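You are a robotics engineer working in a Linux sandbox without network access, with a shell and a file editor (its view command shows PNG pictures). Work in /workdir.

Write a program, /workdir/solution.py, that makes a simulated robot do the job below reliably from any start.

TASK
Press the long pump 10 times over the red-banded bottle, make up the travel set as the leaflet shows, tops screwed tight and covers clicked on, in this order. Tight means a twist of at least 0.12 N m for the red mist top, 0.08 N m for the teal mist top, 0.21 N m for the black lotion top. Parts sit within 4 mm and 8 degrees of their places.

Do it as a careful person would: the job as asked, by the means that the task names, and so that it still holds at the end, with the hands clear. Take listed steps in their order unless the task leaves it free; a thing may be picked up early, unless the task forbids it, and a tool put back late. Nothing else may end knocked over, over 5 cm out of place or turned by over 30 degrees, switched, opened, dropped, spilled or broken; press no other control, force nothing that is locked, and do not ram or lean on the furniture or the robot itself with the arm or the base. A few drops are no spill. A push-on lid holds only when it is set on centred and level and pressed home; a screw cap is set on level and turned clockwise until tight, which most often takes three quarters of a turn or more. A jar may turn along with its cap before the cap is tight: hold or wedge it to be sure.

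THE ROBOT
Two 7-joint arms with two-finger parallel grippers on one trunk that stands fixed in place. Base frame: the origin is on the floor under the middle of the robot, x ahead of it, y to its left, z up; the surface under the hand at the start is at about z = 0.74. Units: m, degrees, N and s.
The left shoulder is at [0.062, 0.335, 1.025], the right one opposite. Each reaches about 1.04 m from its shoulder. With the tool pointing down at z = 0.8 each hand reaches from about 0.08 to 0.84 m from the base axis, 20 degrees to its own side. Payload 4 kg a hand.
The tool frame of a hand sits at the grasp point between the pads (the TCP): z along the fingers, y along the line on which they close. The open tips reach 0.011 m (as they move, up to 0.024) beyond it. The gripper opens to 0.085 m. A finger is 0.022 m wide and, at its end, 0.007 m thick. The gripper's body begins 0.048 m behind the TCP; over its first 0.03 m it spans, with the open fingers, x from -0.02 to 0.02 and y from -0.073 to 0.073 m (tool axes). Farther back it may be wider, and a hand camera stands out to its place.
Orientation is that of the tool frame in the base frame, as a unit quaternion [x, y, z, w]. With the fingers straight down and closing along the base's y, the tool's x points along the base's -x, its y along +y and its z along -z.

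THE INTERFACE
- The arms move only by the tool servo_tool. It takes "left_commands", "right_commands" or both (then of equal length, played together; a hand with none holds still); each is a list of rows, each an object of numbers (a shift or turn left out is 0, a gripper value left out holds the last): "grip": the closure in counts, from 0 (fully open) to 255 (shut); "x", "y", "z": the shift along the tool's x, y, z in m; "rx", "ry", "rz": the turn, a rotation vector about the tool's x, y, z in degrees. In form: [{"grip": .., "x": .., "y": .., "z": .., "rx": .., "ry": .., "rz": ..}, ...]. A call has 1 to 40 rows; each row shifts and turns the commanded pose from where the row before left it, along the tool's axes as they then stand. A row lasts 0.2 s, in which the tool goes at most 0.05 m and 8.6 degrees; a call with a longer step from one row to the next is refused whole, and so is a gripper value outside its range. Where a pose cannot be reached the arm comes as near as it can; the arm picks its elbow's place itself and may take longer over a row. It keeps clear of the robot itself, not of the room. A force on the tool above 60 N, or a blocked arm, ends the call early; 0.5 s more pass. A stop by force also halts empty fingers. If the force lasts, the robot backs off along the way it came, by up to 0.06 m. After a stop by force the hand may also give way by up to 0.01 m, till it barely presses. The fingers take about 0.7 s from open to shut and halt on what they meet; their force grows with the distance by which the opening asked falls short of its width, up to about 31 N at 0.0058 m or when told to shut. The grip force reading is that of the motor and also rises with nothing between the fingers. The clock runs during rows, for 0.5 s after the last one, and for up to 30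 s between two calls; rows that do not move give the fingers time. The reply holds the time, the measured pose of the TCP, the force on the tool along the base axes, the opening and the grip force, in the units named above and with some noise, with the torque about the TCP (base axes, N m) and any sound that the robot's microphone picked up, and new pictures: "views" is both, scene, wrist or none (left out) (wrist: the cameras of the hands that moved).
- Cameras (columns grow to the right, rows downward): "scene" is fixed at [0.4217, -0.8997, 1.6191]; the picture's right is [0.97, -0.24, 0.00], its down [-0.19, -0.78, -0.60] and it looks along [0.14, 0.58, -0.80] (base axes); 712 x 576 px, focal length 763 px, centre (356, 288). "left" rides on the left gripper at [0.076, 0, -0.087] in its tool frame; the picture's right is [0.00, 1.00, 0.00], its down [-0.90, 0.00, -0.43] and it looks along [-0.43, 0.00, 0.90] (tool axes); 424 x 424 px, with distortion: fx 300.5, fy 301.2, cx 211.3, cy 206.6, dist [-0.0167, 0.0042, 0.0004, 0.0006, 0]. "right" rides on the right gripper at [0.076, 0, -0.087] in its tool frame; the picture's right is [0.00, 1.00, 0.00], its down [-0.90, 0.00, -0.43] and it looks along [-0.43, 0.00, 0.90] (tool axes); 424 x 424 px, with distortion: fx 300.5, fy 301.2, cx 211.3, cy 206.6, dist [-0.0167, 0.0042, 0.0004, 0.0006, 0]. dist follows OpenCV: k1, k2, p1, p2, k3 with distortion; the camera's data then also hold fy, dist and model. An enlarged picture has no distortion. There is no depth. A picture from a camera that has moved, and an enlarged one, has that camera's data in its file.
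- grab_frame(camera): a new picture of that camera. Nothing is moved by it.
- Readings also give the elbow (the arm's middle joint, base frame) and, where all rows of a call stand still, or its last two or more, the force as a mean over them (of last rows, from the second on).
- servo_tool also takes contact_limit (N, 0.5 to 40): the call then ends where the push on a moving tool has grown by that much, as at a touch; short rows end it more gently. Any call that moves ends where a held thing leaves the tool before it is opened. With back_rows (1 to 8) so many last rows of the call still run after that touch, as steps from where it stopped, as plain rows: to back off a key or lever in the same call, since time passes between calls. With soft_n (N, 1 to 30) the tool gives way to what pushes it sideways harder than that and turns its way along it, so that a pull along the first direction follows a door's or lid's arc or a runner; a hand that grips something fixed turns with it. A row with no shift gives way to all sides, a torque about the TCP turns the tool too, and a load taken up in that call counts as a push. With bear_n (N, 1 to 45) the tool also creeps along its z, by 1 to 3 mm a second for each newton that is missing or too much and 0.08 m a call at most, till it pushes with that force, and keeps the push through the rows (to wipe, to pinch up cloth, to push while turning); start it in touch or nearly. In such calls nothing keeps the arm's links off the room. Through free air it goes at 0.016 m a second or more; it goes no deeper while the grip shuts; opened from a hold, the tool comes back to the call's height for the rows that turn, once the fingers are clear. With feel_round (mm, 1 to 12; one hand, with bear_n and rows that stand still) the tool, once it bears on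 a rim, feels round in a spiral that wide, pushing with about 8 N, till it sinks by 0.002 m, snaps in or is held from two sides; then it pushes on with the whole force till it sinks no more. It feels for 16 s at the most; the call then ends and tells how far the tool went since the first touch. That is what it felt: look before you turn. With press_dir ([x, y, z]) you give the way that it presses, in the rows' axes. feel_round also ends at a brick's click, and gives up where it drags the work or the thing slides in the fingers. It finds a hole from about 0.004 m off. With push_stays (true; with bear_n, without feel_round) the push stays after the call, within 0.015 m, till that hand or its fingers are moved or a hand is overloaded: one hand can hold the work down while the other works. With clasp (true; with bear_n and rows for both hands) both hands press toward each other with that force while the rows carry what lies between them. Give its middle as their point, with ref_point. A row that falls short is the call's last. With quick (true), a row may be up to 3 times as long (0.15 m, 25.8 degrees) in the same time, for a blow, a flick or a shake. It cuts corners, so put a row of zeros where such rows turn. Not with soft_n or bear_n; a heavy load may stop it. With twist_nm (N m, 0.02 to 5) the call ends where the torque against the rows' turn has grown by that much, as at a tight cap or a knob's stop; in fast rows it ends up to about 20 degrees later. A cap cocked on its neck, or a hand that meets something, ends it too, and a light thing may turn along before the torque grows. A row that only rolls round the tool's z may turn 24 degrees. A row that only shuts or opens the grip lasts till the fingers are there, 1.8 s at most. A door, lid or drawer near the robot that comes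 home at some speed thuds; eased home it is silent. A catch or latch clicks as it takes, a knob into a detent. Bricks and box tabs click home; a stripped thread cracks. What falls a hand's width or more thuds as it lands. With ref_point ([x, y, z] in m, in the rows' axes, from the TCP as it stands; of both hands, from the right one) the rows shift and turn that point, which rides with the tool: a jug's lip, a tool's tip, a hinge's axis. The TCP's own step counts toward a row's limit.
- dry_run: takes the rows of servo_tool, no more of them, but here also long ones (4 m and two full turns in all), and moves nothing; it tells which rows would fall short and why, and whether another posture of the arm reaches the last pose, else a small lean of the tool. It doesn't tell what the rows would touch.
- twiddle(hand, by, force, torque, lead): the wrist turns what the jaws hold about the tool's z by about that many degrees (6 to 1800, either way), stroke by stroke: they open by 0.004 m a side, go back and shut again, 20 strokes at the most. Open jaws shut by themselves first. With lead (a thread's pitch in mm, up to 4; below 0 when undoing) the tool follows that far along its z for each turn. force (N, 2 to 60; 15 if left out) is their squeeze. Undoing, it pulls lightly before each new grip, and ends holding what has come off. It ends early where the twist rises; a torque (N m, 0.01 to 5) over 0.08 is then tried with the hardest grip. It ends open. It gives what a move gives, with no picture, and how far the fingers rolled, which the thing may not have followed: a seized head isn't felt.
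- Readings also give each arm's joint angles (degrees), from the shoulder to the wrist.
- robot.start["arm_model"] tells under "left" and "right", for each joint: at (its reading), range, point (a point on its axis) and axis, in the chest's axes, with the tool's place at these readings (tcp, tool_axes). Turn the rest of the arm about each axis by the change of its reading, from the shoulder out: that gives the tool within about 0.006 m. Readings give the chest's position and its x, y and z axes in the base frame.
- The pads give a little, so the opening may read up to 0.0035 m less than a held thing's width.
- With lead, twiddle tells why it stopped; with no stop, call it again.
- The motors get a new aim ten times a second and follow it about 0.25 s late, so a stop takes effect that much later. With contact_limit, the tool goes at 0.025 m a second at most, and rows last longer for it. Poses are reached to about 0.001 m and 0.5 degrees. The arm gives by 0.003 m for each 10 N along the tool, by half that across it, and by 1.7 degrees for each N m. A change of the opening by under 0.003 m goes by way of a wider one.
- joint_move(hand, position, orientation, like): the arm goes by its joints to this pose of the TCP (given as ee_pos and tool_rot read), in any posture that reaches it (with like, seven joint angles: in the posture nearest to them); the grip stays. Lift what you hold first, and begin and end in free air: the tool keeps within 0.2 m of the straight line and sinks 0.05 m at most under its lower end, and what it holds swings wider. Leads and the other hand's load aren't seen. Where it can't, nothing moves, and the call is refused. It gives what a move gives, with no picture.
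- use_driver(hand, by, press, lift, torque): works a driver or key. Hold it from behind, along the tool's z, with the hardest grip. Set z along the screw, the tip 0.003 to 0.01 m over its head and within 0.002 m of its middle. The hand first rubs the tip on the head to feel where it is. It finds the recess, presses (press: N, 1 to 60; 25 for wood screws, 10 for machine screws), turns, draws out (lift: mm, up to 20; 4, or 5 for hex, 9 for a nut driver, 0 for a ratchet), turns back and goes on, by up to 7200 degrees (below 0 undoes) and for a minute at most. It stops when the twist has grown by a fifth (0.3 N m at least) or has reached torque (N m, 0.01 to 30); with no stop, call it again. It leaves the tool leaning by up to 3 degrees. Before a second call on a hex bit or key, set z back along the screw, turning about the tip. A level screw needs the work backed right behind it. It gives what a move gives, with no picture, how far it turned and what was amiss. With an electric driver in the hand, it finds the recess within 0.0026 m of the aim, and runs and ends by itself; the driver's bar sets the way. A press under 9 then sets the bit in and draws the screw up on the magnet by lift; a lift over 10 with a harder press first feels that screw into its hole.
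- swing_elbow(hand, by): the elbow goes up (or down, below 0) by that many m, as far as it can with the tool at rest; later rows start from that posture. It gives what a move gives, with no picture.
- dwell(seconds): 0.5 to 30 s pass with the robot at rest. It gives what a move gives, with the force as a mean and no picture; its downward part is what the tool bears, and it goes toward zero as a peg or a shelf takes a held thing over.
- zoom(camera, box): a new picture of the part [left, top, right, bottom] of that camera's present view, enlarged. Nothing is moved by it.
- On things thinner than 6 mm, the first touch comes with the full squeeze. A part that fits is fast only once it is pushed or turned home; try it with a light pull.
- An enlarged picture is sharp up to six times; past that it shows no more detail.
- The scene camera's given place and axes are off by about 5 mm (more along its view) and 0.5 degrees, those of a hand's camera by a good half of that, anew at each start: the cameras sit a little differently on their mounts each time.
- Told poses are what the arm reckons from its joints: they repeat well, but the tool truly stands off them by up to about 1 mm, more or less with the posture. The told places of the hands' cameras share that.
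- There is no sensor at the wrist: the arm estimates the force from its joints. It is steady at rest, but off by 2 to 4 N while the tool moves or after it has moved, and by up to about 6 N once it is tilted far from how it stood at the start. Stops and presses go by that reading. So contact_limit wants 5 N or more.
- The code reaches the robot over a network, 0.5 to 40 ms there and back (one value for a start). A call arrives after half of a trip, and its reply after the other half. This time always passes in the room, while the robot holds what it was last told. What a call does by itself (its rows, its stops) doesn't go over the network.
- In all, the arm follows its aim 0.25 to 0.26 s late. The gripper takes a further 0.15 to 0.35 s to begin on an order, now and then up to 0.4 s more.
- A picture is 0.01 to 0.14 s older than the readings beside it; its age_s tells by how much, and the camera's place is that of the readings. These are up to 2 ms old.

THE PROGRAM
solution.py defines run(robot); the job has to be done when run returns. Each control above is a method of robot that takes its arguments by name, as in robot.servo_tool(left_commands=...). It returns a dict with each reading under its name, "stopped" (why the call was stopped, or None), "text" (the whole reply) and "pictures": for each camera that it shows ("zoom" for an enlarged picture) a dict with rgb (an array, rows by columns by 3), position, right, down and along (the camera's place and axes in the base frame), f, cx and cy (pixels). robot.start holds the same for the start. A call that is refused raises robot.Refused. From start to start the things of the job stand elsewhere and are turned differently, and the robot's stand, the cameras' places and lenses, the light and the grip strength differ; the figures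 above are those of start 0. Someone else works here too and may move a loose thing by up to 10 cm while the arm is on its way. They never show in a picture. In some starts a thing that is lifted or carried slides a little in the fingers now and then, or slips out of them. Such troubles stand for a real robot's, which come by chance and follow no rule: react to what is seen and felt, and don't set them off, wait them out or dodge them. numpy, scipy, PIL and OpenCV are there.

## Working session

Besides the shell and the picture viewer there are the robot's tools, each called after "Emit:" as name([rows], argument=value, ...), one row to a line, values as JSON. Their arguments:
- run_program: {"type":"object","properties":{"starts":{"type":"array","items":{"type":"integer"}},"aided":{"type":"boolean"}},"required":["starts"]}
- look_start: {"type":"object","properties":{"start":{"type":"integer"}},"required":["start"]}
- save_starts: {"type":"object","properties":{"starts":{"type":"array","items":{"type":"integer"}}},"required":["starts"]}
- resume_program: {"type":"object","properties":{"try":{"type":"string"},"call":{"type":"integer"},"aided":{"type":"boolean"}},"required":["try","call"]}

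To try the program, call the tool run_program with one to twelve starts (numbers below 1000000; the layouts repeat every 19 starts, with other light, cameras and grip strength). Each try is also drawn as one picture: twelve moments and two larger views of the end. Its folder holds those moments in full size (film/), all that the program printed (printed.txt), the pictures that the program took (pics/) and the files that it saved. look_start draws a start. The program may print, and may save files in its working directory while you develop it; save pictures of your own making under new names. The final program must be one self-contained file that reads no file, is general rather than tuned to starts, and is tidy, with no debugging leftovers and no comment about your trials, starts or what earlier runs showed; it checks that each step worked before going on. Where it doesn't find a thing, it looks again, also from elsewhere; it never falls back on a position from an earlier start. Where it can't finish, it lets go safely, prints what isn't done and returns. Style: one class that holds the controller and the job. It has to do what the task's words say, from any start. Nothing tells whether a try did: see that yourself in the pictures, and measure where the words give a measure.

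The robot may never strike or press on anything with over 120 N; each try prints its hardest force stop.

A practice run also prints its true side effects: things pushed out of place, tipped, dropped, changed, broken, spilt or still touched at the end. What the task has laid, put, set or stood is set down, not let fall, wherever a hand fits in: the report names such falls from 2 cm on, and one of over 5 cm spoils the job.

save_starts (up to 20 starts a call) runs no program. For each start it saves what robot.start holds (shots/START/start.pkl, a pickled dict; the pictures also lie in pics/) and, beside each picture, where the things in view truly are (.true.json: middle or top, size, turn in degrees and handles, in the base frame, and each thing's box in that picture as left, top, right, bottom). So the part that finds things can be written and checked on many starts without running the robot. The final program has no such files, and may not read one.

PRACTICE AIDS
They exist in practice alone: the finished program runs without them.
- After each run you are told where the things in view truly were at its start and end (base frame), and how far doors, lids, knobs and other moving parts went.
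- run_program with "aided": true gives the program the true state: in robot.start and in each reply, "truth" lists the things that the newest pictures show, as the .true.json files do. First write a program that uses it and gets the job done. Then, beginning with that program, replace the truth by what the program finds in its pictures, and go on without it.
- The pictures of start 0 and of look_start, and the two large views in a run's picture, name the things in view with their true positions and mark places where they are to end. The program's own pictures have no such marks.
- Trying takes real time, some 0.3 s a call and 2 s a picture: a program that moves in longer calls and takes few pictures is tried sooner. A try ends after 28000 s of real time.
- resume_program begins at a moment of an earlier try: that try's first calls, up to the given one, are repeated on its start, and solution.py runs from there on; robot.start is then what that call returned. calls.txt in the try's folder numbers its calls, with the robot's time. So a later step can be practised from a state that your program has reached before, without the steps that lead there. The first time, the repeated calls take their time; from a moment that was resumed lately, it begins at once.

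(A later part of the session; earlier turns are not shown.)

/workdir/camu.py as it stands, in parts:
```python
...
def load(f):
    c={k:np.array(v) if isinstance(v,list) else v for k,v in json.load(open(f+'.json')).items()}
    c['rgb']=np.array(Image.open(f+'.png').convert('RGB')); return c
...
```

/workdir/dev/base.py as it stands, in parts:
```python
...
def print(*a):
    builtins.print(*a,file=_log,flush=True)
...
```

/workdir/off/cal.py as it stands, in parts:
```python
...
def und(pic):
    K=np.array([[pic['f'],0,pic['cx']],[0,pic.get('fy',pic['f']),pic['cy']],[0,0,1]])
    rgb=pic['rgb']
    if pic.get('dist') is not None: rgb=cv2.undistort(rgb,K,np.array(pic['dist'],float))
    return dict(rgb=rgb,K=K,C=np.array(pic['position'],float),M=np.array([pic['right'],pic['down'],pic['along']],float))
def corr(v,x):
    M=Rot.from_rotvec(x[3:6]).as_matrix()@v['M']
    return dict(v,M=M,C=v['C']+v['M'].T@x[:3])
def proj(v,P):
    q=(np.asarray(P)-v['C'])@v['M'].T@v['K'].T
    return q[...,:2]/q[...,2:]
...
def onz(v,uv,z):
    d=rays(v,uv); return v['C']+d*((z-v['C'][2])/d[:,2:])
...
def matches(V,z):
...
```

```bash
cd /workdir && cat > off/cal3.py <<'E'
from cal import *
def calib2(groups,z=0.74,zs=0.001):
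    M=[]
    for V,sig in groups:
        m=matches(V,z); M.append((V,sig,np.array([a[0] for a in m]),np.array([a[1] for a in m]),np.array([a[2] for a in m]),np.array([a[3] for a in m])))
    def res(x):
        out=[]
        for V,sig,I,J,A,B in M:
            PA=np.zeros((len(I),3));PB=PA.copy()
            for k,v in enumerate(V):
                w=corr(v,x); PA[I==k]=onz(w,A[I==k],x[6]);PB[J==k]=onz(w,B[J==k],x[6])
            out.append(((PA-PB)[:,:2]/sig).ravel())
        n=sum(map(len,out))/200
        return np.r_[np.concatenate(out),x[:3]/0.003,x[3:6]/0.006,(x[6]-z)/zs]
    r=least_squares(res,np.r_[np.zeros(6),z],loss='cauchy',x_scale=0.001)
    return r.x,[len(m[2]) for m in M],np.median(abs(r.fun))*groups[0][1]*1000
def bias(v,x,p,R,depth):
    # where the corrected camera puts what the told camera sees on the tool axis, 'depth' below the TCP
    P=p+R.apply([0,0,depth]); uv=proj(v,P)[None]; Q=onz(corr(v,x),uv,P[2]+x[6]-0.74)[0]
    return R.inv().apply(Q-P)[:2]*1000
if __name__=='__main__':
 for s in range(10):
    D,T=pickle.load(open(f'runs/013_start{s}/survey.pkl','rb')); V=[und(d['pic']) for d in D]
    print(s)
    for name,g in [('survey',[(V[:10],.0005)]),('high',[(V[10:14],.0003)]),('low',[(V[14:],.0003)]),('both',[(V[10:],.0003)]),('all',[(V,.0005)])]:
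        x,n,e=calib2(g); print('   %6s'%name,(x[:3]*1000).round(1),np.degrees(x[3:6]).round(2),round(x[6],4),n,round(e,2),'bias',bias(V[15],x,*D[15]['pose'],0.02).round(2),bias(V[15],x,*D[15]['pose'],0.13).round(2))
    pickle.dump(x,open(f'off/y{s}.pkl','wb'))
E
python3 off/cal3.py
```

```text
0
   survey [-0.4  2.2  1.2] [-0.01 -0.16  0.05] 0.7412 [1303] 0.36 bias [-1.46 -0.05] [-1.96  0.17]
     high [0.  1.8 2. ] [-0.05 -0.1  -0.04] 0.74 [187] 0.17 bias [-1.59  0.26] [-1.89  0.45]
      low [-0.2  2.   0.4] [-0.02 -0.14 -0.02] 0.7402 [61] 0.15 bias [-2.21  0.11] [-2.06  0.37]
     both [-0.5  2.2  2.6] [-0.13 -0.27  0.31] 0.74 [535] 0.17 bias [-1.69  0.22] [-2.02  0.44]
      all [0.  1.5 2.2] [-0.03 -0.1   0.03] 0.7398 [2748] 0.32 bias [-1.45  0.3 ] [-1.83  0.44]
1
   survey [-0.4  1.3  3.5] [ 0.17 -0.07 -0.19] 0.7397 [1115] 0.3 bias [-1.53 -0.31] [-2.62 -0.03]
     high [-0.5  2.   2.2] [ 0.18 -0.09 -0.11] 0.74 [188] 0.15 bias [-2.43 -0.31] [-3.11 -0.06]
      low [0.1 2.2 1.1] [ 0.19  0.01 -0.  ] 0.7401 [77] 0.17 bias [-2.85  0.04] [-3.21  0.03]
     both [2.2 2.  3.6] [ 0.13  0.81 -2.01] 0.7397 [558] 0.2 bias [-2.16 -0.35] [-3.12 -0.13]
      all [-0.4  1.7  3.4] [ 0.13 -0.07 -0.21] 0.7389 [2719] 0.31 bias [-2.48 -0.37] [-3.11 -0.09]
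2
   survey [-3.4 -3.4 -2.6] [0.13 0.3  0.05] 0.7397 [1101] 0.22 bias [ 3.04 -4.02] [ 3.25 -4.56]
     high [-3.5 -5.5 10.5] [0.13 0.21 0.2 ] 0.7404 [162] 0.13 bias [ 8.97 -3.78] [ 4.26 -4.33]
      low [-4.  -4.   1.4] [0.23 0.18 0.04] 0.7402 [60] 0.19 bias [ 4.63 -4.31] [ 3.11 -4.66]
     both [-4.1 -3.2 -1.8] [0.12 0.08 0.43] 0.7398 [459] 0.13 bias [ 2.93 -4.14] [ 2.94 -4.63]
      all [-3.4 -3.1 -2.6] [0.1  0.3  0.03] 0.7397 [2449] 0.22 bias [ 2.63 -4.05] [ 2.96 -4.58]
3
   survey [-1.1  1.2 -3.8] [0.18 0.02 0.41] 0.7419 [1425] 0.36 bias [-1.48 -1.  ] [-1.   -1.38]
     high [ 15.  -11.2  59.2] [  0.2    6.25 -12.51] 0.7402 [212] 0.12 bias [27.4   5.82] [6.41 0.32]
      low [-0.7 -1.3  1. ] [ 0.32  0.24 -0.01] 0.7404 [81] 0.23 bias [ 1.17 -1.26] [ 0.03 -1.68]
     both [ 7.1 -2.   0. ] [ 0.27  2.74 -5.4 ] 0.7361 [609] 0.2 bias [-0.73 -1.58] [-0.01 -1.78]
      all [-1.7  0.  -3.6] [ 0.25 -0.06  0.45] 0.7415 [3158] 0.36 bias [-0.5  -1.36] [-0.22 -1.65]
4
   survey [ 0.4  0.1 -2.8] [ 0.27 -0.06 -0.07] 0.7408 [1318] 0.23 bias [-0.98  0.49] [-0.73  0.64]
     high [ 10.2 -14.1  71.6] [ 0.3   4.02 -8.46] 0.7402 [167] 0.12 bias [31.64  5.95] [6.29 1.8 ]
      low [-0.2 -0.4  1.5] [ 0.21 -0.18 -0.03] 0.7402 [59] 0.18 bias [0.32 0.21] [-0.57  0.53]
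     both [ 2.7 -0.5 -0.8] [ 0.25  0.73 -1.89] 0.7391 [507] 0.2 bias [-0.82  0.32] [-0.71  0.62]
      all [ 0.3 -0.1 -2.8] [ 0.29 -0.1  -0.04] 0.7405 [2784] 0.23 bias [-0.97  0.48] [-0.66  0.68]
5
   survey [ 2.5 -2.9  3. ] [-0.21 -0.08 -0.12] 0.7392 [1224] 0.28 bias [4.15 2.59] [3.35 2.81]
     high [  1.2 -11.7  52. ] [-0.28 -0.23  0.12] 0.7404 [185] 0.13 bias [25.55  1.57] [7.32 1.89]
      low [ 0.9 -2.7 -0.5] [-0.03 -0.28 -0.12] 0.7404 [68] 0.22 bias [3.52 1.48] [3.17 2.05]
     both [ 0.9 -2.1  2.9] [-0.28 -0.27 -0.16] 0.7402 [580] 0.23 bias [4.04 1.45] [3.11 2.04]
      all [ 1.5 -2.6  2.6] [-0.22 -0.17 -0.14] 0.7394 [2511] 0.28 bias [3.86 1.86] [3.16 2.27]
6
   survey [-2.6 -0.5  2.9] [ 0.09  0.14 -0.1 ] 0.7408 [1278] 0.21 bias [ 1.53 -2.9 ] [ 0.06 -3.08]
     high [-2.1 19.  -0.3] [0.16 0.01 0.44] 0.8192 [147] 0.15 bias [32.53 -1.66] [ 7.02 -2.08]
      low [-2.9 -1.   0.8] [ 0.17  0.04 -0.03] 0.7401 [35] 0.23 bias [ 0.96 -3.05] [ 0.24 -3.11]
     both [ -2.5   6.4 -12.8] [0.16 0.09 0.16] 0.7578 [389] 0.19 bias [ 1.76 -2.64] [ 0.25 -2.94]
      all [-2.5 -1.   3.4] [ 0.11  0.15 -0.11] 0.7404 [2415] 0.22 bias [ 1.88 -2.84] [ 0.3  -3.03]
7
   survey [ 0.2 -1.5 -1. ] [ 0.22 -0.06  0.15] 0.7408 [1226] 0.34 bias [1.48 0.39] [1.   0.37]
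     high [  5.9  15.2 -25.1] [ 0.2   1.96 -4.09] 0.7869 [180] 0.12 bias [9.4  0.96] [2.8  0.38]
      low [-0.4 -1.8  0.3] [ 0.24 -0.1  -0.06] 0.7404 [59] 0.18 bias [ 1.82 -0.24] [ 0.98 -0.02]
     both [  4.4  14.2 -32.7] [ 0.14  1.36 -2.8 ] 0.7762 [526] 0.15 bias [1.38 0.27] [1.   0.21]
      all [-0.3 -1.9 -0.3] [ 0.2  -0.09  0.11] 0.7397 [2799] 0.28 bias [ 1.41 -0.  ] [1.04 0.07]
8
   survey [-1.1  3.3  2.2] [0.04 0.06 0.38] 0.7425 [1428] 0.25 bias [-1.92 -1.05] [-3.05 -1.46]
     high [ 0.1  0.2 69.2] [ 0.06  0.34 -0.07] 0.7917 [177] 0.13 bias [50.67  0.07] [ 9.7  -0.57]
      low [-1.7  2.   0.7] [0.08 0.02 0.01] 0.7396 [70] 0.27 bias [-2.73 -1.7 ] [-2.62 -1.73]
     both [ 3.3 -7.7 24.5] [ 0.03  1.67 -3.35] 0.7174 [539] 0.22 bias [-1.46 -1.69] [-2.52 -1.88]
      all [-0.8  1.9  3.5] [0.07 0.13 0.33] 0.7406 [2847] 0.29 bias [-1.35 -0.94] [-2.51 -1.42]
9
   survey [ 0.1 -0.2  9.5] [0.17 0.23 0.2 ] 0.7404 [1223] 0.28 bias [ 2.07 -0.34] [-1.45 -0.86]
     high [ 0.1 -3.9 23.5] [ 0.25  0.4  -0.29] 0.7405 [219] 0.14 bias [ 9.56 -0.94] [ 0.68 -1.37]
      low [-0.5 -9.1 68.8] [0.28 0.15 0.05] 0.7403 [91] 0.15 bias [25.65 -1.23] [ 1.12 -1.28]
     both [ 0.6 -6.1 21. ] [ 0.19  0.53 -0.49] 0.7279 [655] 0.16 bias [ 2.7  -0.81] [-1.03 -1.33]
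      all [-0.2 -1.  10.3] [0.19 0.25 0.12] 0.7397 [3102] 0.21 bias [ 2.66 -0.8 ] [-1.03 -1.29]
```

```bash
mkdir -p /workdir/src && cd /workdir && cat > src/a_head.py <<'E'
"""Fill the red-banded bottle and make up the travel set.

The right hand does the work and its camera does all the looking.  The left hand holds each
bottle while its top is screwed on.  A pose is (x, y, z, yaw, pitch): at yaw 0 and pitch 0 the
fingers point down with the camera on the robot's side; pitch leans them away from the camera.
"""
import itertools

import cv2
import numpy as np
from scipy import ndimage
from scipy.optimize import least_squares, minimize
from scipy.spatial.transform import Rotation

TABLE = 0.74
SHOULDER = {'left': np.array([0.062, 0.335, 1.025]), 'right': np.array([0.062, -0.335, 1.025])}
SURVEY = [(0.36, -0.60, 1.06, -20, 10), (0.56, -0.52, 1.04, 0, 25), (0.54, -0.40, 1.03, 10, 30),
          (0.48, -0.26, 1.06, 70, 20), (0.56, -0.36, 1.05, 70, 25), (0.50, -0.44, 1.05, 90, 25),
          (0.56, -0.36, 1.08, 180, 15), (0.54, -0.50, 1.08, 185, 15), (0.56, -0.48, 1.07, 270, 20),
          (0.68, -0.42, 1.04, 285, 25)]
MAP_ORIGIN, MAP_SIZE = np.array([0.10, -1.00]), np.array([1.00, 1.30])

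COLOURS = ('red', 'teal', 'black')
HOLES = {'red': -0.075, 'teal': -0.027, 'black': 0.021, 'jar': 0.073}   # along the caddy
CADDY_FLOOR, CADDY_TOP = 0.006, 0.030
BOTTLE_TALL = 0.091
RACK_TOP = 0.080
PUMP_TALL, PUMP_STROKE, SPOUT_REACH = 0.208, 0.020, 0.062

# What marks a thing against its surroundings, as weights on the logarithms of red, green, blue.
TINT = {'red': np.array([1, -1, 0]) / 0.6, 'teal': np.array([-1, 1, 0]) / 0.8,
        'black': np.array([-1, -1, -1]) / 2.4, 'grey': np.array([-1, 0, 1]) / 0.3,
        'light': np.array([1, 1, 1]) / 0.75}


def arc(tint, radius, height, first, last, count, inward=(-1, 0)):
    """Outline points on a level ring; angles count from the side that faces the camera.

    inward is the step in (radius, height) onto the tinted side; (0, 0) marks a tinted face.
    """
    return [[radius, height, angle, *inward, *TINT[tint]]
            for angle in np.radians(np.linspace(first, last, count))]


def flanks(tint, radius, low, high, count):
    """Outline points on the two sides of an upright cylinder."""
    return [row for height in np.linspace(low, high, count)
            for row in arc(tint, radius, height, -90, 90, 2)]


def outlines():
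    """The outline of each thing, with heights counted from the face that it stands on."""
    face = (0, 0)
    shapes = {
        'jar': arc('grey', 0.0205, 0.043, 90, 270, 14) + arc('light', 0.0201, 0.043, -70, 70, 8)
        + arc('grey', 0.017, 0.043, 0, 300, 6, face) + arc('grey', 0.021, 0.0, -60, 60, 4),
        'pump': arc('black', 0.0162, 0.144, -80, 80, 10) + flanks('black', 0.0162, 0.146, 0.157, 3)
        + arc('black', 0.013, PUMP_TALL, 110, 250, 8)
        + arc('black', 0.008, PUMP_TALL, 0, 270, 4, face) + arc('black', 0.016, 0.152, -50, 50, 4, face),
        'hole': arc('black', 0.0164, CADDY_TOP, -170, 170, 20),
        'big hole': arc('black', 0.0219, CADDY_TOP, -170, 170, 20),
        'neck': arc('light', 0.0105, 0.0787, -90, 90, 14) + arc('light', 0.0093, 0.0797, -90, 90, 14, (1, 0)),
    }
    for tint in COLOURS:
        shapes[tint + ' bottle'] = (
            arc(tint, 0.0156, 0.0360, -65, 65, 8, (0, 1)) + arc(tint, 0.0156, 0.0538, -65, 65, 8, (0, -1))
            + flanks(tint, 0.0156, 0.040, 0.050, 3) + arc(tint, 0.0156, 0.045, -55, 55, 5, face))
        shapes[tint + ' top'] = (
            arc(tint, 0.0111, 0.001, -80, 80, 10) + flanks(tint, 0.0111, 0.003, 0.012, 3)
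            + arc(tint, 0.0111, 0.007, -50, 50, 3, face))
    shapes['black top'] += arc('black', 0.0075, 0.035, 110, 250, 6) + arc('black', 0.003, 0.035, 0, 180, 2, face)
    for tint in COLOURS[:2]:
        shapes[tint + ' top'] += arc(tint, 0.0059, 0.0388, 80, 280, 8) + arc(tint, 0.002, 0.0388, 0, 180, 2, face)
        shapes[tint + ' cover'] = (
            arc(tint, 0.0088, 0.028, 70, 290, 14) + flanks(tint, 0.0085, 0.012, 0.022, 2)
            + arc(tint, 0.0088, 0.0, -40, 40, 4) + arc(tint, 0.005, 0.028, 0, 270, 4, face))
    return {name: np.array(rows) for name, rows in shapes.items()}


def heading(degrees):
    """The level unit vector of an azimuth."""
    angle = np.radians(degrees)
    return np.stack([np.cos(angle), np.sin(angle)], -1)


def azimuth(vector):
    return np.degrees(np.arctan2(vector[..., 1], vector[..., 0]))


def wrap(degrees):
    return (degrees + 180) % 360 - 180


def grid(centre, half, step):
    """A grid of places about a centre, as rows x columns x 2."""
    half = np.broadcast_to(half, 2)
    axes = [c + step * np.arange(-round(h / step), round(h / step) + 1) for c, h in zip(centre, half)]
    return np.dstack(np.meshgrid(*axes, indexing='ij'))


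def project(view, points):
    """Pixels of points in a picture; points behind the camera land far outside it."""
    seen = (points - view['place']) @ (view['lens'] @ view['axes']).T
    return (seen[..., :2] / np.maximum(seen[..., 2:], 1e-4)).astype(np.float32)


def cast(view, pixels, height):
    """Where the rays through pixels meet a level plane."""
    rays = np.c_[pixels, np.ones(len(pixels))] @ np.linalg.inv(view['lens']).T @ view['axes']
    return view['place'] + rays * (height - view['place'][2]) / rays[:, 2:]


def sample(image, pixels):
    """The image's values at an array of pixels."""
    flat = np.clip(pixels.reshape(-1, 2), -1, 1000)
    padded = np.resize(flat, (-(-len(flat) // 1024), 1024, 2))
    values = cv2.remap(image, padded, None, cv2.INTER_LINEAR, borderMode=cv2.BORDER_REPLICATE)
    return values.reshape(-1, *image.shape[2:])[:len(flat)].reshape(pixels.shape[:-1] + image.shape[2:])


def in_sight(view, pixels):
    """Which pixels lie in the picture and clear of the fingers."""
    aside, row = np.abs(pixels[..., 0] - view['lens'][0, 2]), pixels[..., 1]
    between = aside < 2100 * view['gap'] / 2 + 5
    return (aside < 205) & (row > 4) & (row < np.where(between, 390, 230 + 200 * view['gap']))


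E
cat > src/c_see.py <<'E'
    # ---------------------------------------------------------------- seeing

    def develop(self, picture, gap):
        """A picture of the right camera, undistorted, as logarithms of its colours."""
        lens = np.array([[picture['f'], 0, picture['cx']],
                         [0, picture.get('fy', picture['f']), picture['cy']], [0, 0, 1]])
        rgb = picture['rgb']
        if picture.get('dist') is not None:
            rgb = cv2.undistort(rgb, lens, np.array(picture['dist'], float))
        image = cv2.GaussianBlur(np.log(rgb.astype(np.float32) + 6), (0, 0), 0.7)
        pixels = image[:230:3, ::3].reshape(-1, 3)
        warm = pixels[:, 0] - pixels[:, 2] > 0.35
        view = {'image': image, 'lens': lens, 'gap': gap,
                'wood': np.median(pixels[warm] if warm.any() else pixels, 0),
                'told': (np.array(picture['position'], float),
                         np.array([picture['right'], picture['down'], picture['along']], float))}
        return self.mounted(view, self.mount)

    @staticmethod
    def mounted(view, mount):
        """The view with the camera shifted and turned on its mount."""
        place, axes = view['told']
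        return dict(view, place=place + mount[:3] @ axes,
                    axes=Rotation.from_rotvec(mount[3:6]).as_matrix() @ axes)

    def flatten(self, view, step):
        """The picture laid out on the table, and which of its cells the camera sees."""
        cells = grid(MAP_ORIGIN + MAP_SIZE / 2, MAP_SIZE / 2, step)
        pixels = project(view, np.dstack([cells, np.full(cells.shape[:2], self.table)]))
        return sample(view['image'], pixels), in_sight(view, pixels)

    def grain_matches(self, views):
        """Patches of wood grain found in two views each: (view, view, pixels, pixels)."""
        step, patch, play = 0.001, 24, 16
        reach = patch + play
        flats = []
        for view in views:
            image, seen = self.flatten(view, step)
            grey = image.mean(2)
            flats.append((cv2.GaussianBlur(grey, (0, 0), 0.8) - cv2.GaussianBlur(grey, (0, 0), 6),
                          ndimage.minimum_filter(seen, 2 * reach + 1, mode='constant')))
        matches = []
        for (i, (one, seen)), (j, (other, also)) in itertools.combinations(enumerate(flats), 2):
            found = []
            for row, col in np.argwhere((seen & also)[::30, ::30]) * 30:
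                fit = cv2.matchTemplate(other[row - reach:row + reach + 1, col - reach:col + reach + 1],
                                        one[row - patch:row + patch + 1, col - patch:col + patch + 1],
                                        cv2.TM_CCOEFF_NORMED)
                a, b = np.unravel_index(fit.argmax(), fit.shape)
                if fit[a, b] < 0.7 or min(a, b) < 1 or max(a, b) > 2 * play - 1:
                    continue
                peak = fit[a - 1:a + 2, b - 1:b + 2]
                mixed = (peak[2, 2] + peak[0, 0] - peak[2, 0] - peak[0, 2]) / 4
                bend = -np.array([[peak[:, 1] @ [1, -2, 1], mixed], [mixed, peak[1] @ [1, -2, 1]]])
                if np.linalg.eigvalsh(bend)[0] > 0.003:
                    shift = np.linalg.solve(bend, [peak[2, 1] - peak[0, 1], peak[1, 2] - peak[1, 0]]) / 2
                    found.append([[row, col], [row + a - play + shift[0], col + b - play + shift[1]]])
            if found:
                points = np.dstack([MAP_ORIGIN + step * np.array(found), np.full((len(found), 2), self.table)])
                matches.append((i, j, project(views[i], points[:, 0]), project(views[j], points[:, 1])))
        return matches

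    def calibrate(self, views):
        """Find how the camera sits on its mount, so that the table's grain agrees in all views."""
        matches = self.grain_matches(views)
        count = sum(len(match[2]) for match in matches)
        if count < 100:
            return views
        spread = np.array([0.003, 0.003, 0.006, 0.006, 0.006, 0.006, 0.001])

        def misfit(guess):
            seated = [self.mounted(view, guess * spread) for view in views]
            height = TABLE + guess[6] * spread[6]
            gaps = np.vstack([(cast(seated[i], a, height) - cast(seated[j], b, height))[:, :2]
                              / (seated[i]['place'][2] - height) for i, j, a, b in matches]).ravel() / 0.0015
            return np.r_[np.sign(gaps) * np.sqrt(np.log1p(gaps ** 2) * 100 / count), guess]

        found = least_squares(misfit, np.zeros(7), max_nfev=60).x * spread
        self.mount, self.table = found[:6], TABLE + found[6]
        return [self.mounted(view, self.mount) for view in views]

    def likeness(self, view, shape, places, base, blur):
        """How well an outline fits the picture at each place, from -1 to 1; 0 where out of sight."""
        radius, height, angle, out, up = shape[:, :5].T
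        middle = np.c_[places, np.full(len(places), base + height.mean())]
        seen = in_sight(view, project(view, middle))
        fit = np.zeros(len(places))
        places = places[seen, None]
        toward = view['place'][:2] - places
        half = np.arccos(np.minimum(radius / np.linalg.norm(toward, axis=2), 0.5))
        way = heading(azimuth(toward) + np.degrees(angle) * half / (np.pi / 2))
        inner, outer = (sample(view['image'], project(view, np.dstack([
            places + way * (radius + side * out)[:, None],
            np.broadcast_to(base + height + 1.5 * side * up, way.shape[:2])]))) for side in (blur, -blur)
        ) if seen.any() else (np.zeros((0, len(shape), 3)),) * 2
        outer[:, (out == 0) & (up == 0)] = view['wood']
        fit[seen] = np.tanh(((inner - outer) * shape[:, 5:]).sum(2)).mean(1)
        return fit

    def agreement(self, views, shape, places, base, blur):
        """The likeness at each place in the three views that show it best."""
        fits = np.sort([self.likeness(view, shape, places.reshape(-1, 2), base, blur) for view in views], 0)
        return fits[-3:].mean(0).reshape(places.shape[:-1])

    def sharpen(self, views, shape, place, base):
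        """Home in on an outline near a place; gives the place and how well the outline fits."""
        for blur in (0.002, 0.001, 0.0005):
            places = grid(place, 2 * blur, blur / 2)
            fits = self.agreement(views, shape, places, base, blur)
            weights = np.maximum(fits - fits.max() + 0.04, 0) ** 2
            place = np.tensordot(weights, places, 2) / weights.sum()
        return place, float(self.agreement(views, shape, place[None], base, 0.0012)[0])

    def candidates(self, views, name, base, centre, half):
        """The likeliest places of a round thing in a region, as (place, fit), the best first."""
        places = grid(centre, half, 0.004)
        fits = self.agreement(views, self.shapes[name], places, base, 0.003)
        peaks = np.argwhere(fits == ndimage.maximum_filter(fits, 5))
        peaks = peaks[np.argsort(-fits[tuple(peaks.T)])[:6]]
        found = [self.sharpen(views, self.shapes[name], places[tuple(peak)], base) for peak in peaks]
        return sorted(found, key=lambda item: -item[1])

    def find_caddy(self, views, centre, half):
        """The caddy's (x, y, yaw) from the rims of its holes, and how well they fit."""
        step = 0.003
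        places = grid(centre, np.add(half, 0.08), step)
        rims = {name: self.agreement(views, self.shapes[name], places, self.table, 0.003)
                for name in ('hole', 'big hole')}
        best = (-np.inf, None)
        for yaw in range(0, 360, 2):
            fits = sum(np.roll(rims['big hole' if name == 'jar' else 'hole'],
                               -np.round(along * heading(yaw) / step).astype(int), (0, 1))
                       for name, along in HOLES.items())
            if fits.max() > best[0]:
                best = fits.max(), np.r_[places[np.unravel_index(fits.argmax(), fits.shape)], yaw]
        holes = np.array([self.sharpen(views, self.shapes['big hole' if name == 'jar' else 'hole'],
                                       best[1][:2] + along * heading(best[1][2]), self.table)
                          for name, along in HOLES.items()], object)
        fits, along = holes[:, 1].astype(float), np.array(list(HOLES.values()))
        way, middle = np.polyfit(along, np.stack(holes[:, 0]), 1, w=np.maximum(fits, 0.01) ** 2)
        return np.r_[middle, azimuth(way)], float(np.sort(fits)[1:].mean())

    def find_spout(self, views, place, height, length, width):
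        """The azimuth of a black spout that stands out from a place, and how well it shows."""
        turns = np.arange(0, 360, 1.0)
        along = np.linspace(0.5, 0.9, 6)[:, None, None] * length
        fits = []
        for view in views:
            middle, left, right = (
                sample(view['image'], project(view, np.dstack([
                    place + along * heading(turns) + side * heading(turns + 90), np.full((6, 360), height)])))
                for side in (0, width, -width))
            dark = np.minimum((middle - left) @ TINT['black'], (middle - right) @ TINT['black'])
            seen = in_sight(view, project(view, np.r_[place, height]))
            fits.append(np.tanh(dark).mean(0) * seen)
        fits = ndimage.gaussian_filter1d(np.sort(fits, 0)[-3:].mean(0), 2, mode='wrap')
        return turns[fits.argmax()], fits.max()

E
cat > off/h.py <<'E'
import pickle,time,sys
src=open('/workdir/src/a_head.py').read()+'class TravelSet:\n'+open('/workdir/src/c_see.py').read()
exec(src)
np.set_printoptions(precision=4,suppress=True,linewidth=200)
sys.path.insert(0,'/workdir')
def new():
    t=TravelSet.__new__(TravelSet); t.mount=np.zeros(6); t.table=TABLE; t.shapes=outlines(); return t
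NAMES={'red bottle':'red-banded bottle','teal bottle':'teal-banded bottle','black bottle':'black-banded bottle','jar':'balm jar','red cover':'red cover','teal cover':'teal cover','red top':'red mist top','teal top':'teal mist top','black top':'black lotion top'}
def load(s,n=10):
    D,T=pickle.load(open(f'/workdir/runs/013_start{s}/survey.pkl','rb')); t=new()
    V=[t.develop(d['pic'],0.085) for d in D[:n]]; return t,t.calibrate(V),T,D
E
cat > off/det.py <<'E'
from h import *
for s in range(10):
    t0=time.time(); t,V,T,D=load(s); print(s,(t.mount[:3]*1000).round(1),np.degrees(t.mount[3:]).round(2),round(t.table,4),'%.1fs'%(time.time()-t0))
    o=''
    for n in list(NAMES)+['pump']:
        c=t.candidates(V,n,t.table+(RACK_TOP if 'top' in n else 0),(0.58,-0.42),(0.34,0.46))
        P=np.array(T[NAMES[n]]['centre'][:2] if n in NAMES else T['long pump']['handles'][0][:2])
        good=[a for a in c if np.linalg.norm(a[0]-P)<0.008]; bad=[a for a in c if np.linalg.norm(a[0]-P)>0.02]
        o+=' %s %s/%.2f'%(n[0]+n.split()[-1][0],'%.2f(%.1f)'%(good[0][1],np.linalg.norm(good[0][0]-P)*1000) if good else 'MISS',bad[0][1])
    print(o)
    c,f=t.find_caddy(V,(0.58,-0.42),(0.3,0.4)); C=T['bamboo caddy']; d=np.array(T['long pump']['centre'])-T['long pump']['handles'][0]
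    print('   caddy',((c[:2]-C['centre'][:2])*1000).round(1),round(wrap(c[2]-C['yaw']),1),round(f,2),'spout',np.round(t.find_spout(V,P,t.table+0.201,0.065,0.013),2),round(azimuth(d)),'lotion',np.round(t.find_spout(V,np.array(T['black lotion top']['centre'][:2]),t.table+0.113,0.024,0.009),2),T['black lotion top']['yaw']%360,'%.1fs'%(time.time()-t0))
E
python3 off/det.py
```

```text
0 [-0.3  1.8  1.7] [-0.02 -0.14  0.04] 0.7406 2.2s
 rb 0.41(2.6)/0.32 tb 0.38(2.0)/0.30 bb 0.48(1.7)/0.41 jj 0.68(1.8)/0.43 rc 0.50(3.3)/0.31 tc 0.41(4.6)/0.29 rt 0.59(2.5)/0.19 tt 0.49(2.7)/0.14 bt 0.69(3.7)/0.55 pp 0.74(1.2)/0.30
   caddy [-0.6 -2.2] 0.1 0.66 spout [172.     0.39] 118 lotion [220.     0.31] 175.0 9.1s
1 [-0.7  1.5  3.6] [ 0.14 -0.1  -0.2 ] 0.7398 2.3s
 rb 0.37(0.9)/0.33 tb 0.35(0.9)/0.30 bb 0.61(0.8)/0.41 jj 0.55(1.5)/0.42 rc 0.55(1.0)/0.35 tc 0.49(1.9)/0.31 rt 0.66(0.8)/0.19 tt 0.60(1.0)/0.16 bt 0.72(0.5)/0.55 pp 0.68(0.5)/0.24
   caddy [-0.  -0.9] 0.1 0.68 spout [121.     0.51] 120 lotion [175.     0.64] 174.0 9.3s
2 [-3.4 -3.  -2.6] [0.08 0.28 0.05] 0.7398 2.2s
 rb 0.50(1.3)/0.32 tb 0.37(1.3)/0.28 bb 0.54(2.0)/0.42 jj 0.59(0.9)/0.42 rc 0.49(1.8)/0.35 tc 0.43(2.4)/0.31 rt 0.59(1.0)/0.20 tt 0.53(0.9)/0.16 bt 0.69(1.5)/0.52 pp 0.77(1.3)/0.26
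   caddy [ 1.1 -1.8] 0.4 0.61 spout [98.    0.55] 103 lotion [187.     0.41] 179.0 9.4s
3 [-1.3  0.9 -3.2] [0.15 0.01 0.4 ] 0.741 2.3s
 rb 0.38(2.3)/0.31 tb 0.18(1.2)/0.29 bb 0.59(2.6)/0.36 jj 0.77(2.3)/0.51 rc 0.49(1.4)/0.30 tc 0.36(1.3)/0.28 rt 0.54(3.5)/0.20 tt 0.48(3.3)/0.15 bt 0.63(2.7)/0.48 pp 0.44(2.9)/0.32
   caddy [1.1 1.3] -0.2 0.6 spout [148.     0.51] 150 lotion [174.     0.45] 179.0 9.5s
4 [ 0.4 -0.  -2.6] [ 0.27 -0.05 -0.07] 0.7405 2.2s
 rb 0.57(1.3)/0.32 tb 0.38(0.7)/0.29 bb 0.67(1.2)/0.52 jj 0.61(1.2)/0.47 rc 0.51(1.2)/0.35 tc 0.44(2.6)/0.35 rt 0.59(1.1)/0.20 tt 0.50(0.9)/0.14 bt 0.72(1.9)/0.56 pp 0.66(1.7)/0.32
   caddy [-1.1 -0. ] 0.3 0.69 spout [110.     0.13] 111 lotion [218.     0.37] 184.0 11.1s
5 [ 2.1 -2.2  2.9] [-0.27 -0.13 -0.11] 0.7396 2.6s
 rb 0.33(0.9)/0.32 tb 0.28(0.4)/0.28 bb 0.37(0.9)/0.37 jj 0.72(0.1)/0.46 rc 0.47(0.5)/0.31 tc 0.43(1.1)/0.30 rt 0.63(1.5)/0.17 tt 0.55(0.7)/0.16 bt 0.59(0.4)/0.51 pp 0.78(0.7)/0.23
   caddy [-0.8  0.5] -0.0 0.6 spout [87.    0.45] 90 lotion [259.     0.62] 172.0 11.9s
6 [-2.4 -0.6  3.1] [ 0.08  0.16 -0.1 ] 0.7406 3.6s
 rb 0.36(1.1)/0.31 tb 0.35(1.8)/0.29 bb 0.64(1.6)/0.36 jj 0.43(3.8)/0.46 rc 0.52(2.7)/0.34 tc 0.41(3.0)/0.32 rt 0.61(1.6)/0.19 tt 0.52(1.7)/0.17 bt 0.71(2.3)/0.57 pp 0.70(1.6)/0.29
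   caddy [-1.2 -0.5] -0.2 0.62 spout [177.     0.25] 126 lotion [234.    0.5] 168.0 12.4s
7 [ 0.2 -1.7 -0.7] [ 0.22 -0.05  0.15] 0.7404 3.0s
 rb 0.36(0.8)/0.32 tb 0.34(1.2)/0.30 bb 0.55(0.8)/0.34 jj 0.59(1.1)/0.46 rc 0.52(1.9)/0.34 tc 0.43(3.0)/0.32 rt 0.59(0.4)/0.20 tt 0.52(1.1)/0.18 bt 0.66(1.3)/0.52 pp 0.60(0.9)/0.28
   caddy [-0.1 -2.2] 0.6 0.59 spout [105.     0.21] 98 lotion [227.     0.39] 175.0 12.4s
8 [-0.9  2.5  3. ] [0.04 0.09 0.36] 0.7412 3.0s
 rb 0.32(0.6)/0.32 tb 0.41(0.5)/0.29 bb 0.50(0.6)/0.35 jj 0.67(1.0)/0.48 rc 0.46(1.7)/0.31 tc 0.33(3.3)/0.28 rt 0.52(0.7)/0.18 tt 0.48(0.6)/0.17 bt 0.61(1.1)/0.47 pp 0.64(1.1)/0.27
   caddy [-0.9 -0.9] 0.3 0.58 spout [140.     0.31] 141 lotion [233.    0.4] 181.0 13.0s
9 [-0.2  0.1  9.5] [0.13 0.19 0.18] 0.7403 2.9s
 rb 0.55(1.9)/0.35 tb 0.32(0.9)/0.26 bb 0.52(1.4)/0.46 jj 0.77(1.2)/0.44 rc 0.54(1.4)/0.32 tc 0.48(1.2)/0.29 rt 0.64(1.7)/0.21 tt 0.56(2.0)/0.14 bt 0.72(1.9)/0.54 pp 0.80(1.1)/0.27
   caddy [2.5 0.3] -0.0 0.68 spout [128.     0.72] 129 lotion [250.     0.28] 191.0 11.9s
```

```bash
cd /workdir && cat > off/crop.py <<'E'
from h import *
from PIL import Image
rows=[]
for s,n,z in [(3,'teal bottle',.045),(8,'red bottle',.045),(5,'black bottle',.045),(6,'jar',.03),(8,'teal cover',.02),(0,'red cover',.02),(5,'black top',.1),(6,'pump',.19),(4,'pump',.19)]:
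    t,V,T,D=load(s); P=np.r_[T[NAMES[n]]['centre'][:2] if n in NAMES else T['long pump']['handles'][0][:2],0.74+z]; ims=[]
    for v,d in zip(V,D):
        u=project(v,P)
        if in_sight(v,u):
            k=70 if n=='pump' else 36
            ims.append(cv2.resize(cv2.getRectSubPix(d['pic']['rgb'],(2*k,2*k),tuple(map(float,u))),(180,180),interpolation=cv2.INTER_CUBIC))
    rows.append(np.hstack((ims+[np.zeros((180,180,3),np.uint8)]*7)[:7]))
Image.fromarray(np.vstack(rows)).save('v/a.png')
E
python3 off/crop.py
```

```text
(no output)
```

View /workdir/v/a.png

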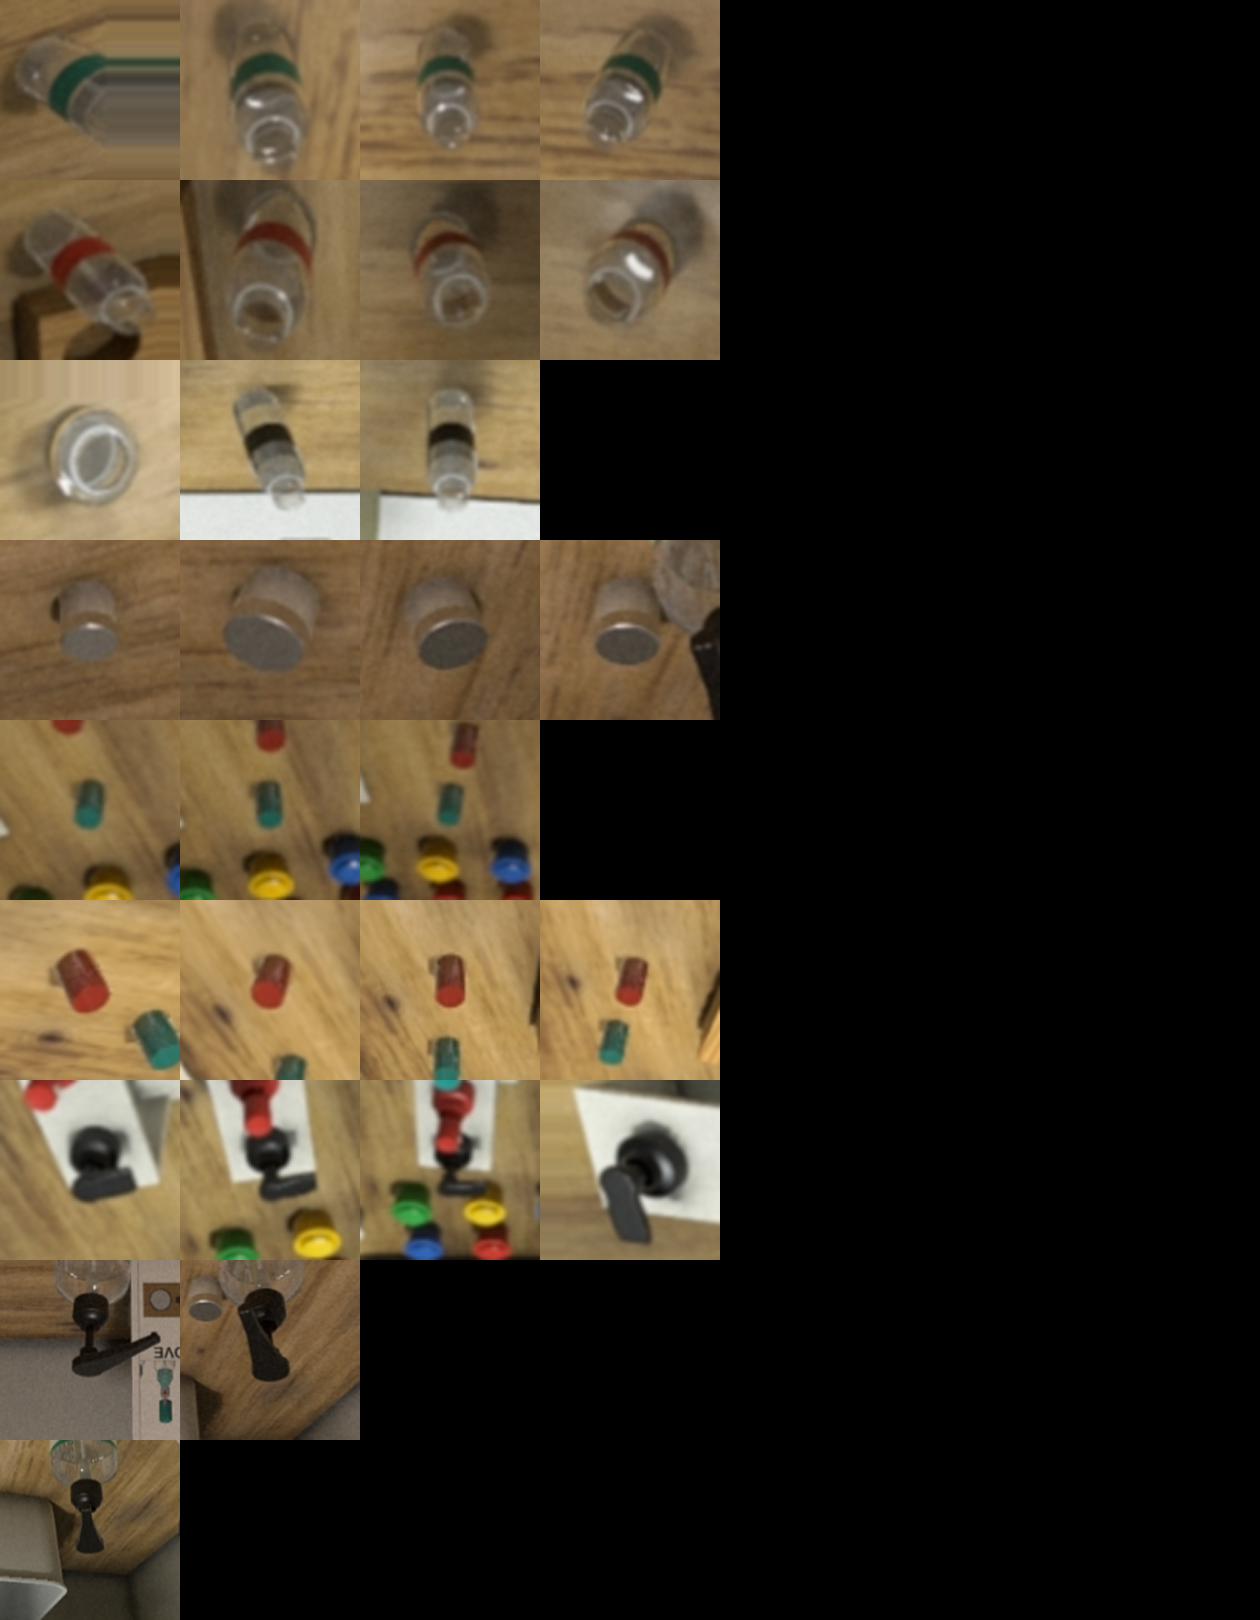

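```bash
cd /workdir && python3 - <<'E'
import re
s=open('src/c_see.py').read()
a=s.index("    def likeness(");b=s.index("    def candidates(")
s=s[:a]+'''    def likeness(self, view, shape, places, base, play):
        """How well an outline fits the picture at each place, from -1 to 1; 0 where out of sight.

        play is how far off, in metres, the place may be and still fit.
        """
        radius, height, angle, out, up = shape[:, :5].T
        seen = in_sight(view, project(view, np.c_[places, np.full(len(places), base + height.mean())]))
        fit = np.zeros(len(places))
        if not seen.any():
            return fit
        places = places[seen, None]
        toward = view['place'][:2] - places
        half = np.arccos(np.minimum(radius / np.linalg.norm(toward, axis=2), 0.5))
        way = heading(azimuth(toward) + np.degrees(angle) * half / (np.pi / 2))
        points = np.dstack([places + way * radius[:, None], np.broadcast_to(base + height, half.shape)])
        inward = np.dstack([way * out[:, None], np.broadcast_to(up, half.shape)])
        pixels = project(view, points)
        across = project(view, points + 0.001 * inward) - pixels
        length = np.maximum(1.6, play * view['lens'][0, 0] / np.linalg.norm(points - view['place'], axis=2))
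        across *= (length / (np.linalg.norm(across, axis=2) + 1e-6))[..., None]
        inner, outer = sample(view['image'], pixels + across), sample(view['image'], pixels - across)
        outer[:, (out == 0) & (up == 0)] = view['wood']
        marks = np.tanh(((inner - outer) * shape[:, 5:]).sum(2))
        fit[seen] = marks.mean(1) - 0.5 * marks.std(1)
        return fit

    def agreement(self, views, shape, places, base, play):
        """The likeness at each place in the views that show it best."""
        fits = np.sort([self.likeness(view, shape, places.reshape(-1, 2), base, play) for view in views], 0)
        return np.average(fits[-3:], 0, [1, 2, 2][-len(views):]).reshape(places.shape[:-1])

    def sharpen(self, views, shape, place, base):
        """Home in on an outline near a place; gives the place and how well the outline fits."""
        for play in (0.002, 0.001, 0.0005):
            places = grid(place, 2 * play, play / 2)
            fits = self.agreement(views, shape, places, base, play)
            weights = np.maximum(fits - fits.max() + 0.04, 0) ** 2
            place = np.tensordot(weights, places, 2) / weights.sum()
        return place, float(self.agreement(views, shape, place[None], base, 0.0018)[0])

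'''+s[b:]
open('src/c_see.py','w').write(s)
s=open('src/a_head.py').read()
s=s.replace("np.array([1, -1, 0]) / 0.6, 'teal': np.array([-1, 1, 0]) / 0.8","np.array([1, -1, 0]) / 0.35, 'teal': np.array([-1, 1, 0]) / 0.35").replace("[-1, -1, -1]) / 2.4","[-1, -1, -1]) / 1.8").replace("[-1, 0, 1]) / 0.3","[-1, 0, 1]) / 0.25")
open('src/a_head.py','w').write(s)
E
python3 off/det.py | grep -v '^[0-9]'
```

```text
 rb 0.55(3.0)/0.44 tb 0.67(1.6)/0.51 bb 0.58(1.7)/0.45 jj 0.81(1.3)/0.43 rc 0.79(2.1)/0.58 tc 0.79(1.6)/0.65 rt 0.93(2.8)/0.27 tt 0.93(2.4)/0.24 bt 0.91(5.1)/0.70 pp 0.80(0.9)/0.15
   caddy [-0.9 -1.7] 0.1 0.82 spout [172.     0.43] 118 lotion [220.     0.38] 175.0 12.8s
 rb 0.51(1.3)/0.45 tb 0.65(0.5)/0.47 bb 0.68(0.7)/0.49 jj 0.68(0.8)/0.39 rc 0.75(0.4)/0.62 tc 0.79(1.1)/0.63 rt 0.93(0.7)/0.26 tt 0.94(0.7)/0.25 bt 0.91(1.0)/0.64 pp 0.77(1.0)/0.17
   caddy [ 0.2 -0.7] 0.1 0.83 spout [121.     0.59] 120 lotion [175.     0.74] 174.0 13.1s
 rb 0.67(1.3)/0.46 tb 0.63(1.5)/0.46 bb 0.67(2.4)/0.53 jj 0.72(0.9)/0.34 rc 0.75(0.7)/0.59 tc 0.82(0.4)/0.66 rt 0.92(0.9)/0.28 tt 0.93(0.9)/0.28 bt 0.92(2.2)/0.68 pp 0.88(1.3)/0.18
   caddy [ 0.9 -1.5] 0.4 0.71 spout [98.   0.6] 103 lotion [186.     0.48] 179.0 12.9s
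 rb 0.50(2.6)/0.40 tb 0.37(2.3)/0.55 bb 0.70(2.7)/0.41 jj 0.84(2.7)/0.50 rc 0.73(3.1)/0.49 tc 0.77(4.1)/0.66 rt 0.92(3.3)/0.30 tt 0.92(3.5)/0.22 bt 0.89(1.8)/0.71 pp 0.70(2.9)/0.16
   caddy [1.2 2. ] -0.2 0.74 spout [148.     0.55] 150 lotion [174.     0.52] 179.0 13.3s
 rb 0.71(2.2)/0.43 tb 0.67(1.2)/0.49 bb 0.74(2.2)/0.65 jj 0.79(1.5)/0.40 rc 0.79(1.4)/0.59 tc 0.80(1.6)/0.79 rt 0.93(1.5)/0.30 tt 0.94(0.9)/0.26 bt 0.94(3.1)/0.69 pp 0.80(1.7)/0.22
   caddy [-1.   0.2] 0.3 0.77 spout [110.     0.16] 111 lotion [218.     0.44] 184.0 13.3s
 rb 0.47(1.0)/0.43 tb 0.54(0.3)/0.49 bb 0.59(1.1)/0.49 jj 0.82(0.4)/0.46 rc 0.70(1.4)/0.60 tc 0.76(1.8)/0.66 rt 0.90(1.6)/0.26 tt 0.89(0.9)/0.34 bt 0.70(0.8)/0.57 pp 0.91(0.6)/0.17
   caddy [-0.7  1. ] -0.1 0.78 spout [87.    0.51] 90 lotion [259.     0.65] 172.0 12.9s
 rb 0.51(1.1)/0.37 tb 0.59(2.4)/0.48 bb 0.70(2.4)/0.48 jj 0.55(4.2)/0.42 rc 0.78(1.6)/0.58 tc 0.73(0.6)/0.63 rt 0.93(1.6)/0.28 tt 0.92(1.5)/0.24 bt 0.91(3.5)/0.76 pp 0.85(2.2)/0.17
   caddy [-1.5 -0.1] -0.1 0.69 spout [177.     0.28] 126 lotion [177.     0.56] 168.0 12.6s
 rb 0.49(0.3)/0.43 tb 0.61(0.8)/0.48 bb 0.68(0.4)/0.41 jj 0.72(1.1)/0.43 rc 0.72(0.8)/0.59 tc 0.72(0.7)/0.63 rt 0.91(0.2)/0.23 tt 0.92(1.0)/0.22 bt 0.88(2.6)/0.64 pp 0.79(0.8)/0.23
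   caddy [-0. -2.] 0.6 0.75 spout [105.     0.25] 98 lotion [227.     0.46] 175.0 13.4s
 rb 0.46(0.9)/0.43 tb 0.70(1.4)/0.53 bb 0.65(0.8)/0.45 jj 0.79(1.2)/0.49 rc 0.70(0.5)/0.58 tc 0.71(0.1)/0.65 rt 0.90(0.5)/0.26 tt 0.92(0.8)/0.28 bt 0.88(2.4)/0.68 pp 0.77(1.2)/0.16
   caddy [-0.8 -0.3] 0.4 0.74 spout [140.     0.33] 141 lotion [232.     0.47] 181.0 13.2s
 rb 0.71(1.6)/0.48 tb 0.60(1.0)/0.53 bb 0.60(1.2)/0.60 jj 0.85(1.2)/0.44 rc 0.75(1.9)/0.57 tc 0.80(2.6)/0.59 rt 0.93(1.4)/0.29 tt 0.93(2.6)/0.26 bt 0.91(1.1)/0.64 pp 0.88(1.2)/0.16
   caddy [2.6 0.7] -0.0 0.79 spout [128.     0.79] 129 lotion [250.    0.3] 191.0 13.3s
```

```bash
cd /workdir && cat > off/fp.py <<'E'
from h import *
import os
def cached(s):
    f=f'/workdir/off/cache{s}.pkl'
    if os.path.exists(f):
        D,T=pickle.load(open(f'/workdir/runs/013_start{s}/survey.pkl','rb')); t=new(); t.mount,t.table=pickle.load(open(f,'rb'))
        return t,[t.develop(d['pic'],0.085) for d in D[:10]],T,D
    t,V,T,D=load(s); pickle.dump((t.mount,t.table),open(f,'wb')); return t,V,T,D
if __name__=='__main__':
  for s in range(10):
    t,V,T,D=cached(s); o=''
    for n in sys.argv[1:]:
        n=n.replace('_',' ')
        c=t.candidates(V,n,t.table+(RACK_TOP if 'top' in n else 0),(0.58,-0.42),(0.34,0.46))
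        P=np.array(T[NAMES[n]]['centre'][:2] if n in NAMES else T['long pump']['handles'][0][:2])
        good=[a for a in c if np.linalg.norm(a[0]-P)<0.008]; bad=[a for a in c if np.linalg.norm(a[0]-P)>0.02]
        near=min(T,key=lambda k:np.linalg.norm(bad[0][0]-T[k]['centre'][:2]))
        o+=' |%s %s/%.2f %s %.0f'%(n[0]+n.split()[-1][0],'%.2f(%.1f)'%(good[0][1],np.linalg.norm(good[0][0]-P)*1000) if good else 'MISS',bad[0][1],''.join(w[:2] for w in near.split()),1000*np.linalg.norm(bad[0][0]-T[near]['centre'][:2]))
    print(o)
E
python3 off/fp.py red_bottle teal_bottle black_bottle red_cover teal_cover jar
```

```text
 |rb 0.55(3.0)/0.44 blarbu 61 |tb 0.67(1.6)/0.51 teco 79 |bb 0.58(1.7)/0.45 rebo 3 |rc 0.79(2.1)/0.58 blarbu 90 |tc 0.79(1.6)/0.65 teco 105 |jj 0.81(1.3)/0.43 blarbu 114
 |rb 0.51(1.3)/0.45 rearbu 29 |tb 0.65(0.5)/0.47 rearbu 58 |bb 0.68(0.7)/0.49 rebo 1 |rc 0.75(0.4)/0.62 rearbu 61 |tc 0.79(1.1)/0.63 yearbu 60 |jj 0.68(0.8)/0.39 rearbu 60
 |rb 0.67(1.3)/0.46 rearbu 22 |tb 0.63(1.5)/0.46 teco 103 |bb 0.67(2.4)/0.53 rebo 2 |rc 0.75(0.7)/0.59 rearbu 60 |tc 0.82(0.4)/0.66 teco 79 |jj 0.72(0.9)/0.34 teco 99
 |rb 0.50(2.6)/0.40 yearbu 44 |tb 0.37(2.3)/0.55 yearbu 66 |bb 0.70(2.7)/0.41 yearbu 63 |rc 0.73(3.1)/0.49 rearbu 8 |tc 0.77(4.1)/0.66 blarbu 8 |jj 0.84(2.7)/0.50 yearbu 63
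 |rb 0.71(2.2)/0.43 blarbu 33 |tb 0.67(1.2)/0.49 bllopu 52 |bb 0.74(2.2)/0.65 rebo 1 |rc 0.79(1.4)/0.59 blarbu 68 |tc 0.80(1.6)/0.79 blloto 69 |jj 0.79(1.5)/0.40 bllopu 100
 |rb 0.47(1.0)/0.43 blarbu 67 |tb 0.54(0.3)/0.49 blarbu 119 |bb 0.59(1.1)/0.49 tebo 1 |rc 0.70(1.4)/0.60 blarbu 70 |tc 0.76(1.8)/0.66 blarbu 119 |jj 0.82(0.4)/0.46 blarbu 118
 |rb 0.51(1.1)/0.37 yearbu 31 |tb 0.59(2.4)/0.48 yearbu 64 |bb 0.70(2.4)/0.48 rebo 1 |rc 0.78(1.6)/0.58 yearbu 55 |tc 0.73(0.6)/0.63 yearbu 58 |jj 0.55(4.2)/0.42 yearbu 59
 |rb 0.49(0.3)/0.43 blarbu 42 |tb 0.61(0.8)/0.48 yearbu 54 |bb 0.68(0.4)/0.41 rebo 1 |rc 0.72(0.8)/0.59 rearbu 61 |tc 0.72(0.7)/0.63 yearbu 59 |jj 0.72(1.1)/0.43 rearbu 56
 |rb 0.46(0.9)/0.43 yearbu 40 |tb 0.70(1.4)/0.53 yearbu 63 |bb 0.65(0.8)/0.45 tebo 1 |rc 0.70(0.5)/0.58 rearbu 8 |tc 0.71(0.1)/0.65 yearbu 59 |jj 0.79(1.2)/0.49 yearbu 60
 |rb 0.71(1.6)/0.48 blarbu 66 |tb 0.60(1.0)/0.53 blarbu 119 |bb 0.60(1.2)/0.60 rebo 2 |rc 0.75(1.9)/0.57 blarbu 71 |tc 0.80(2.6)/0.59 blarbu 6 |jj 0.85(1.2)/0.44 blarbu 118
```

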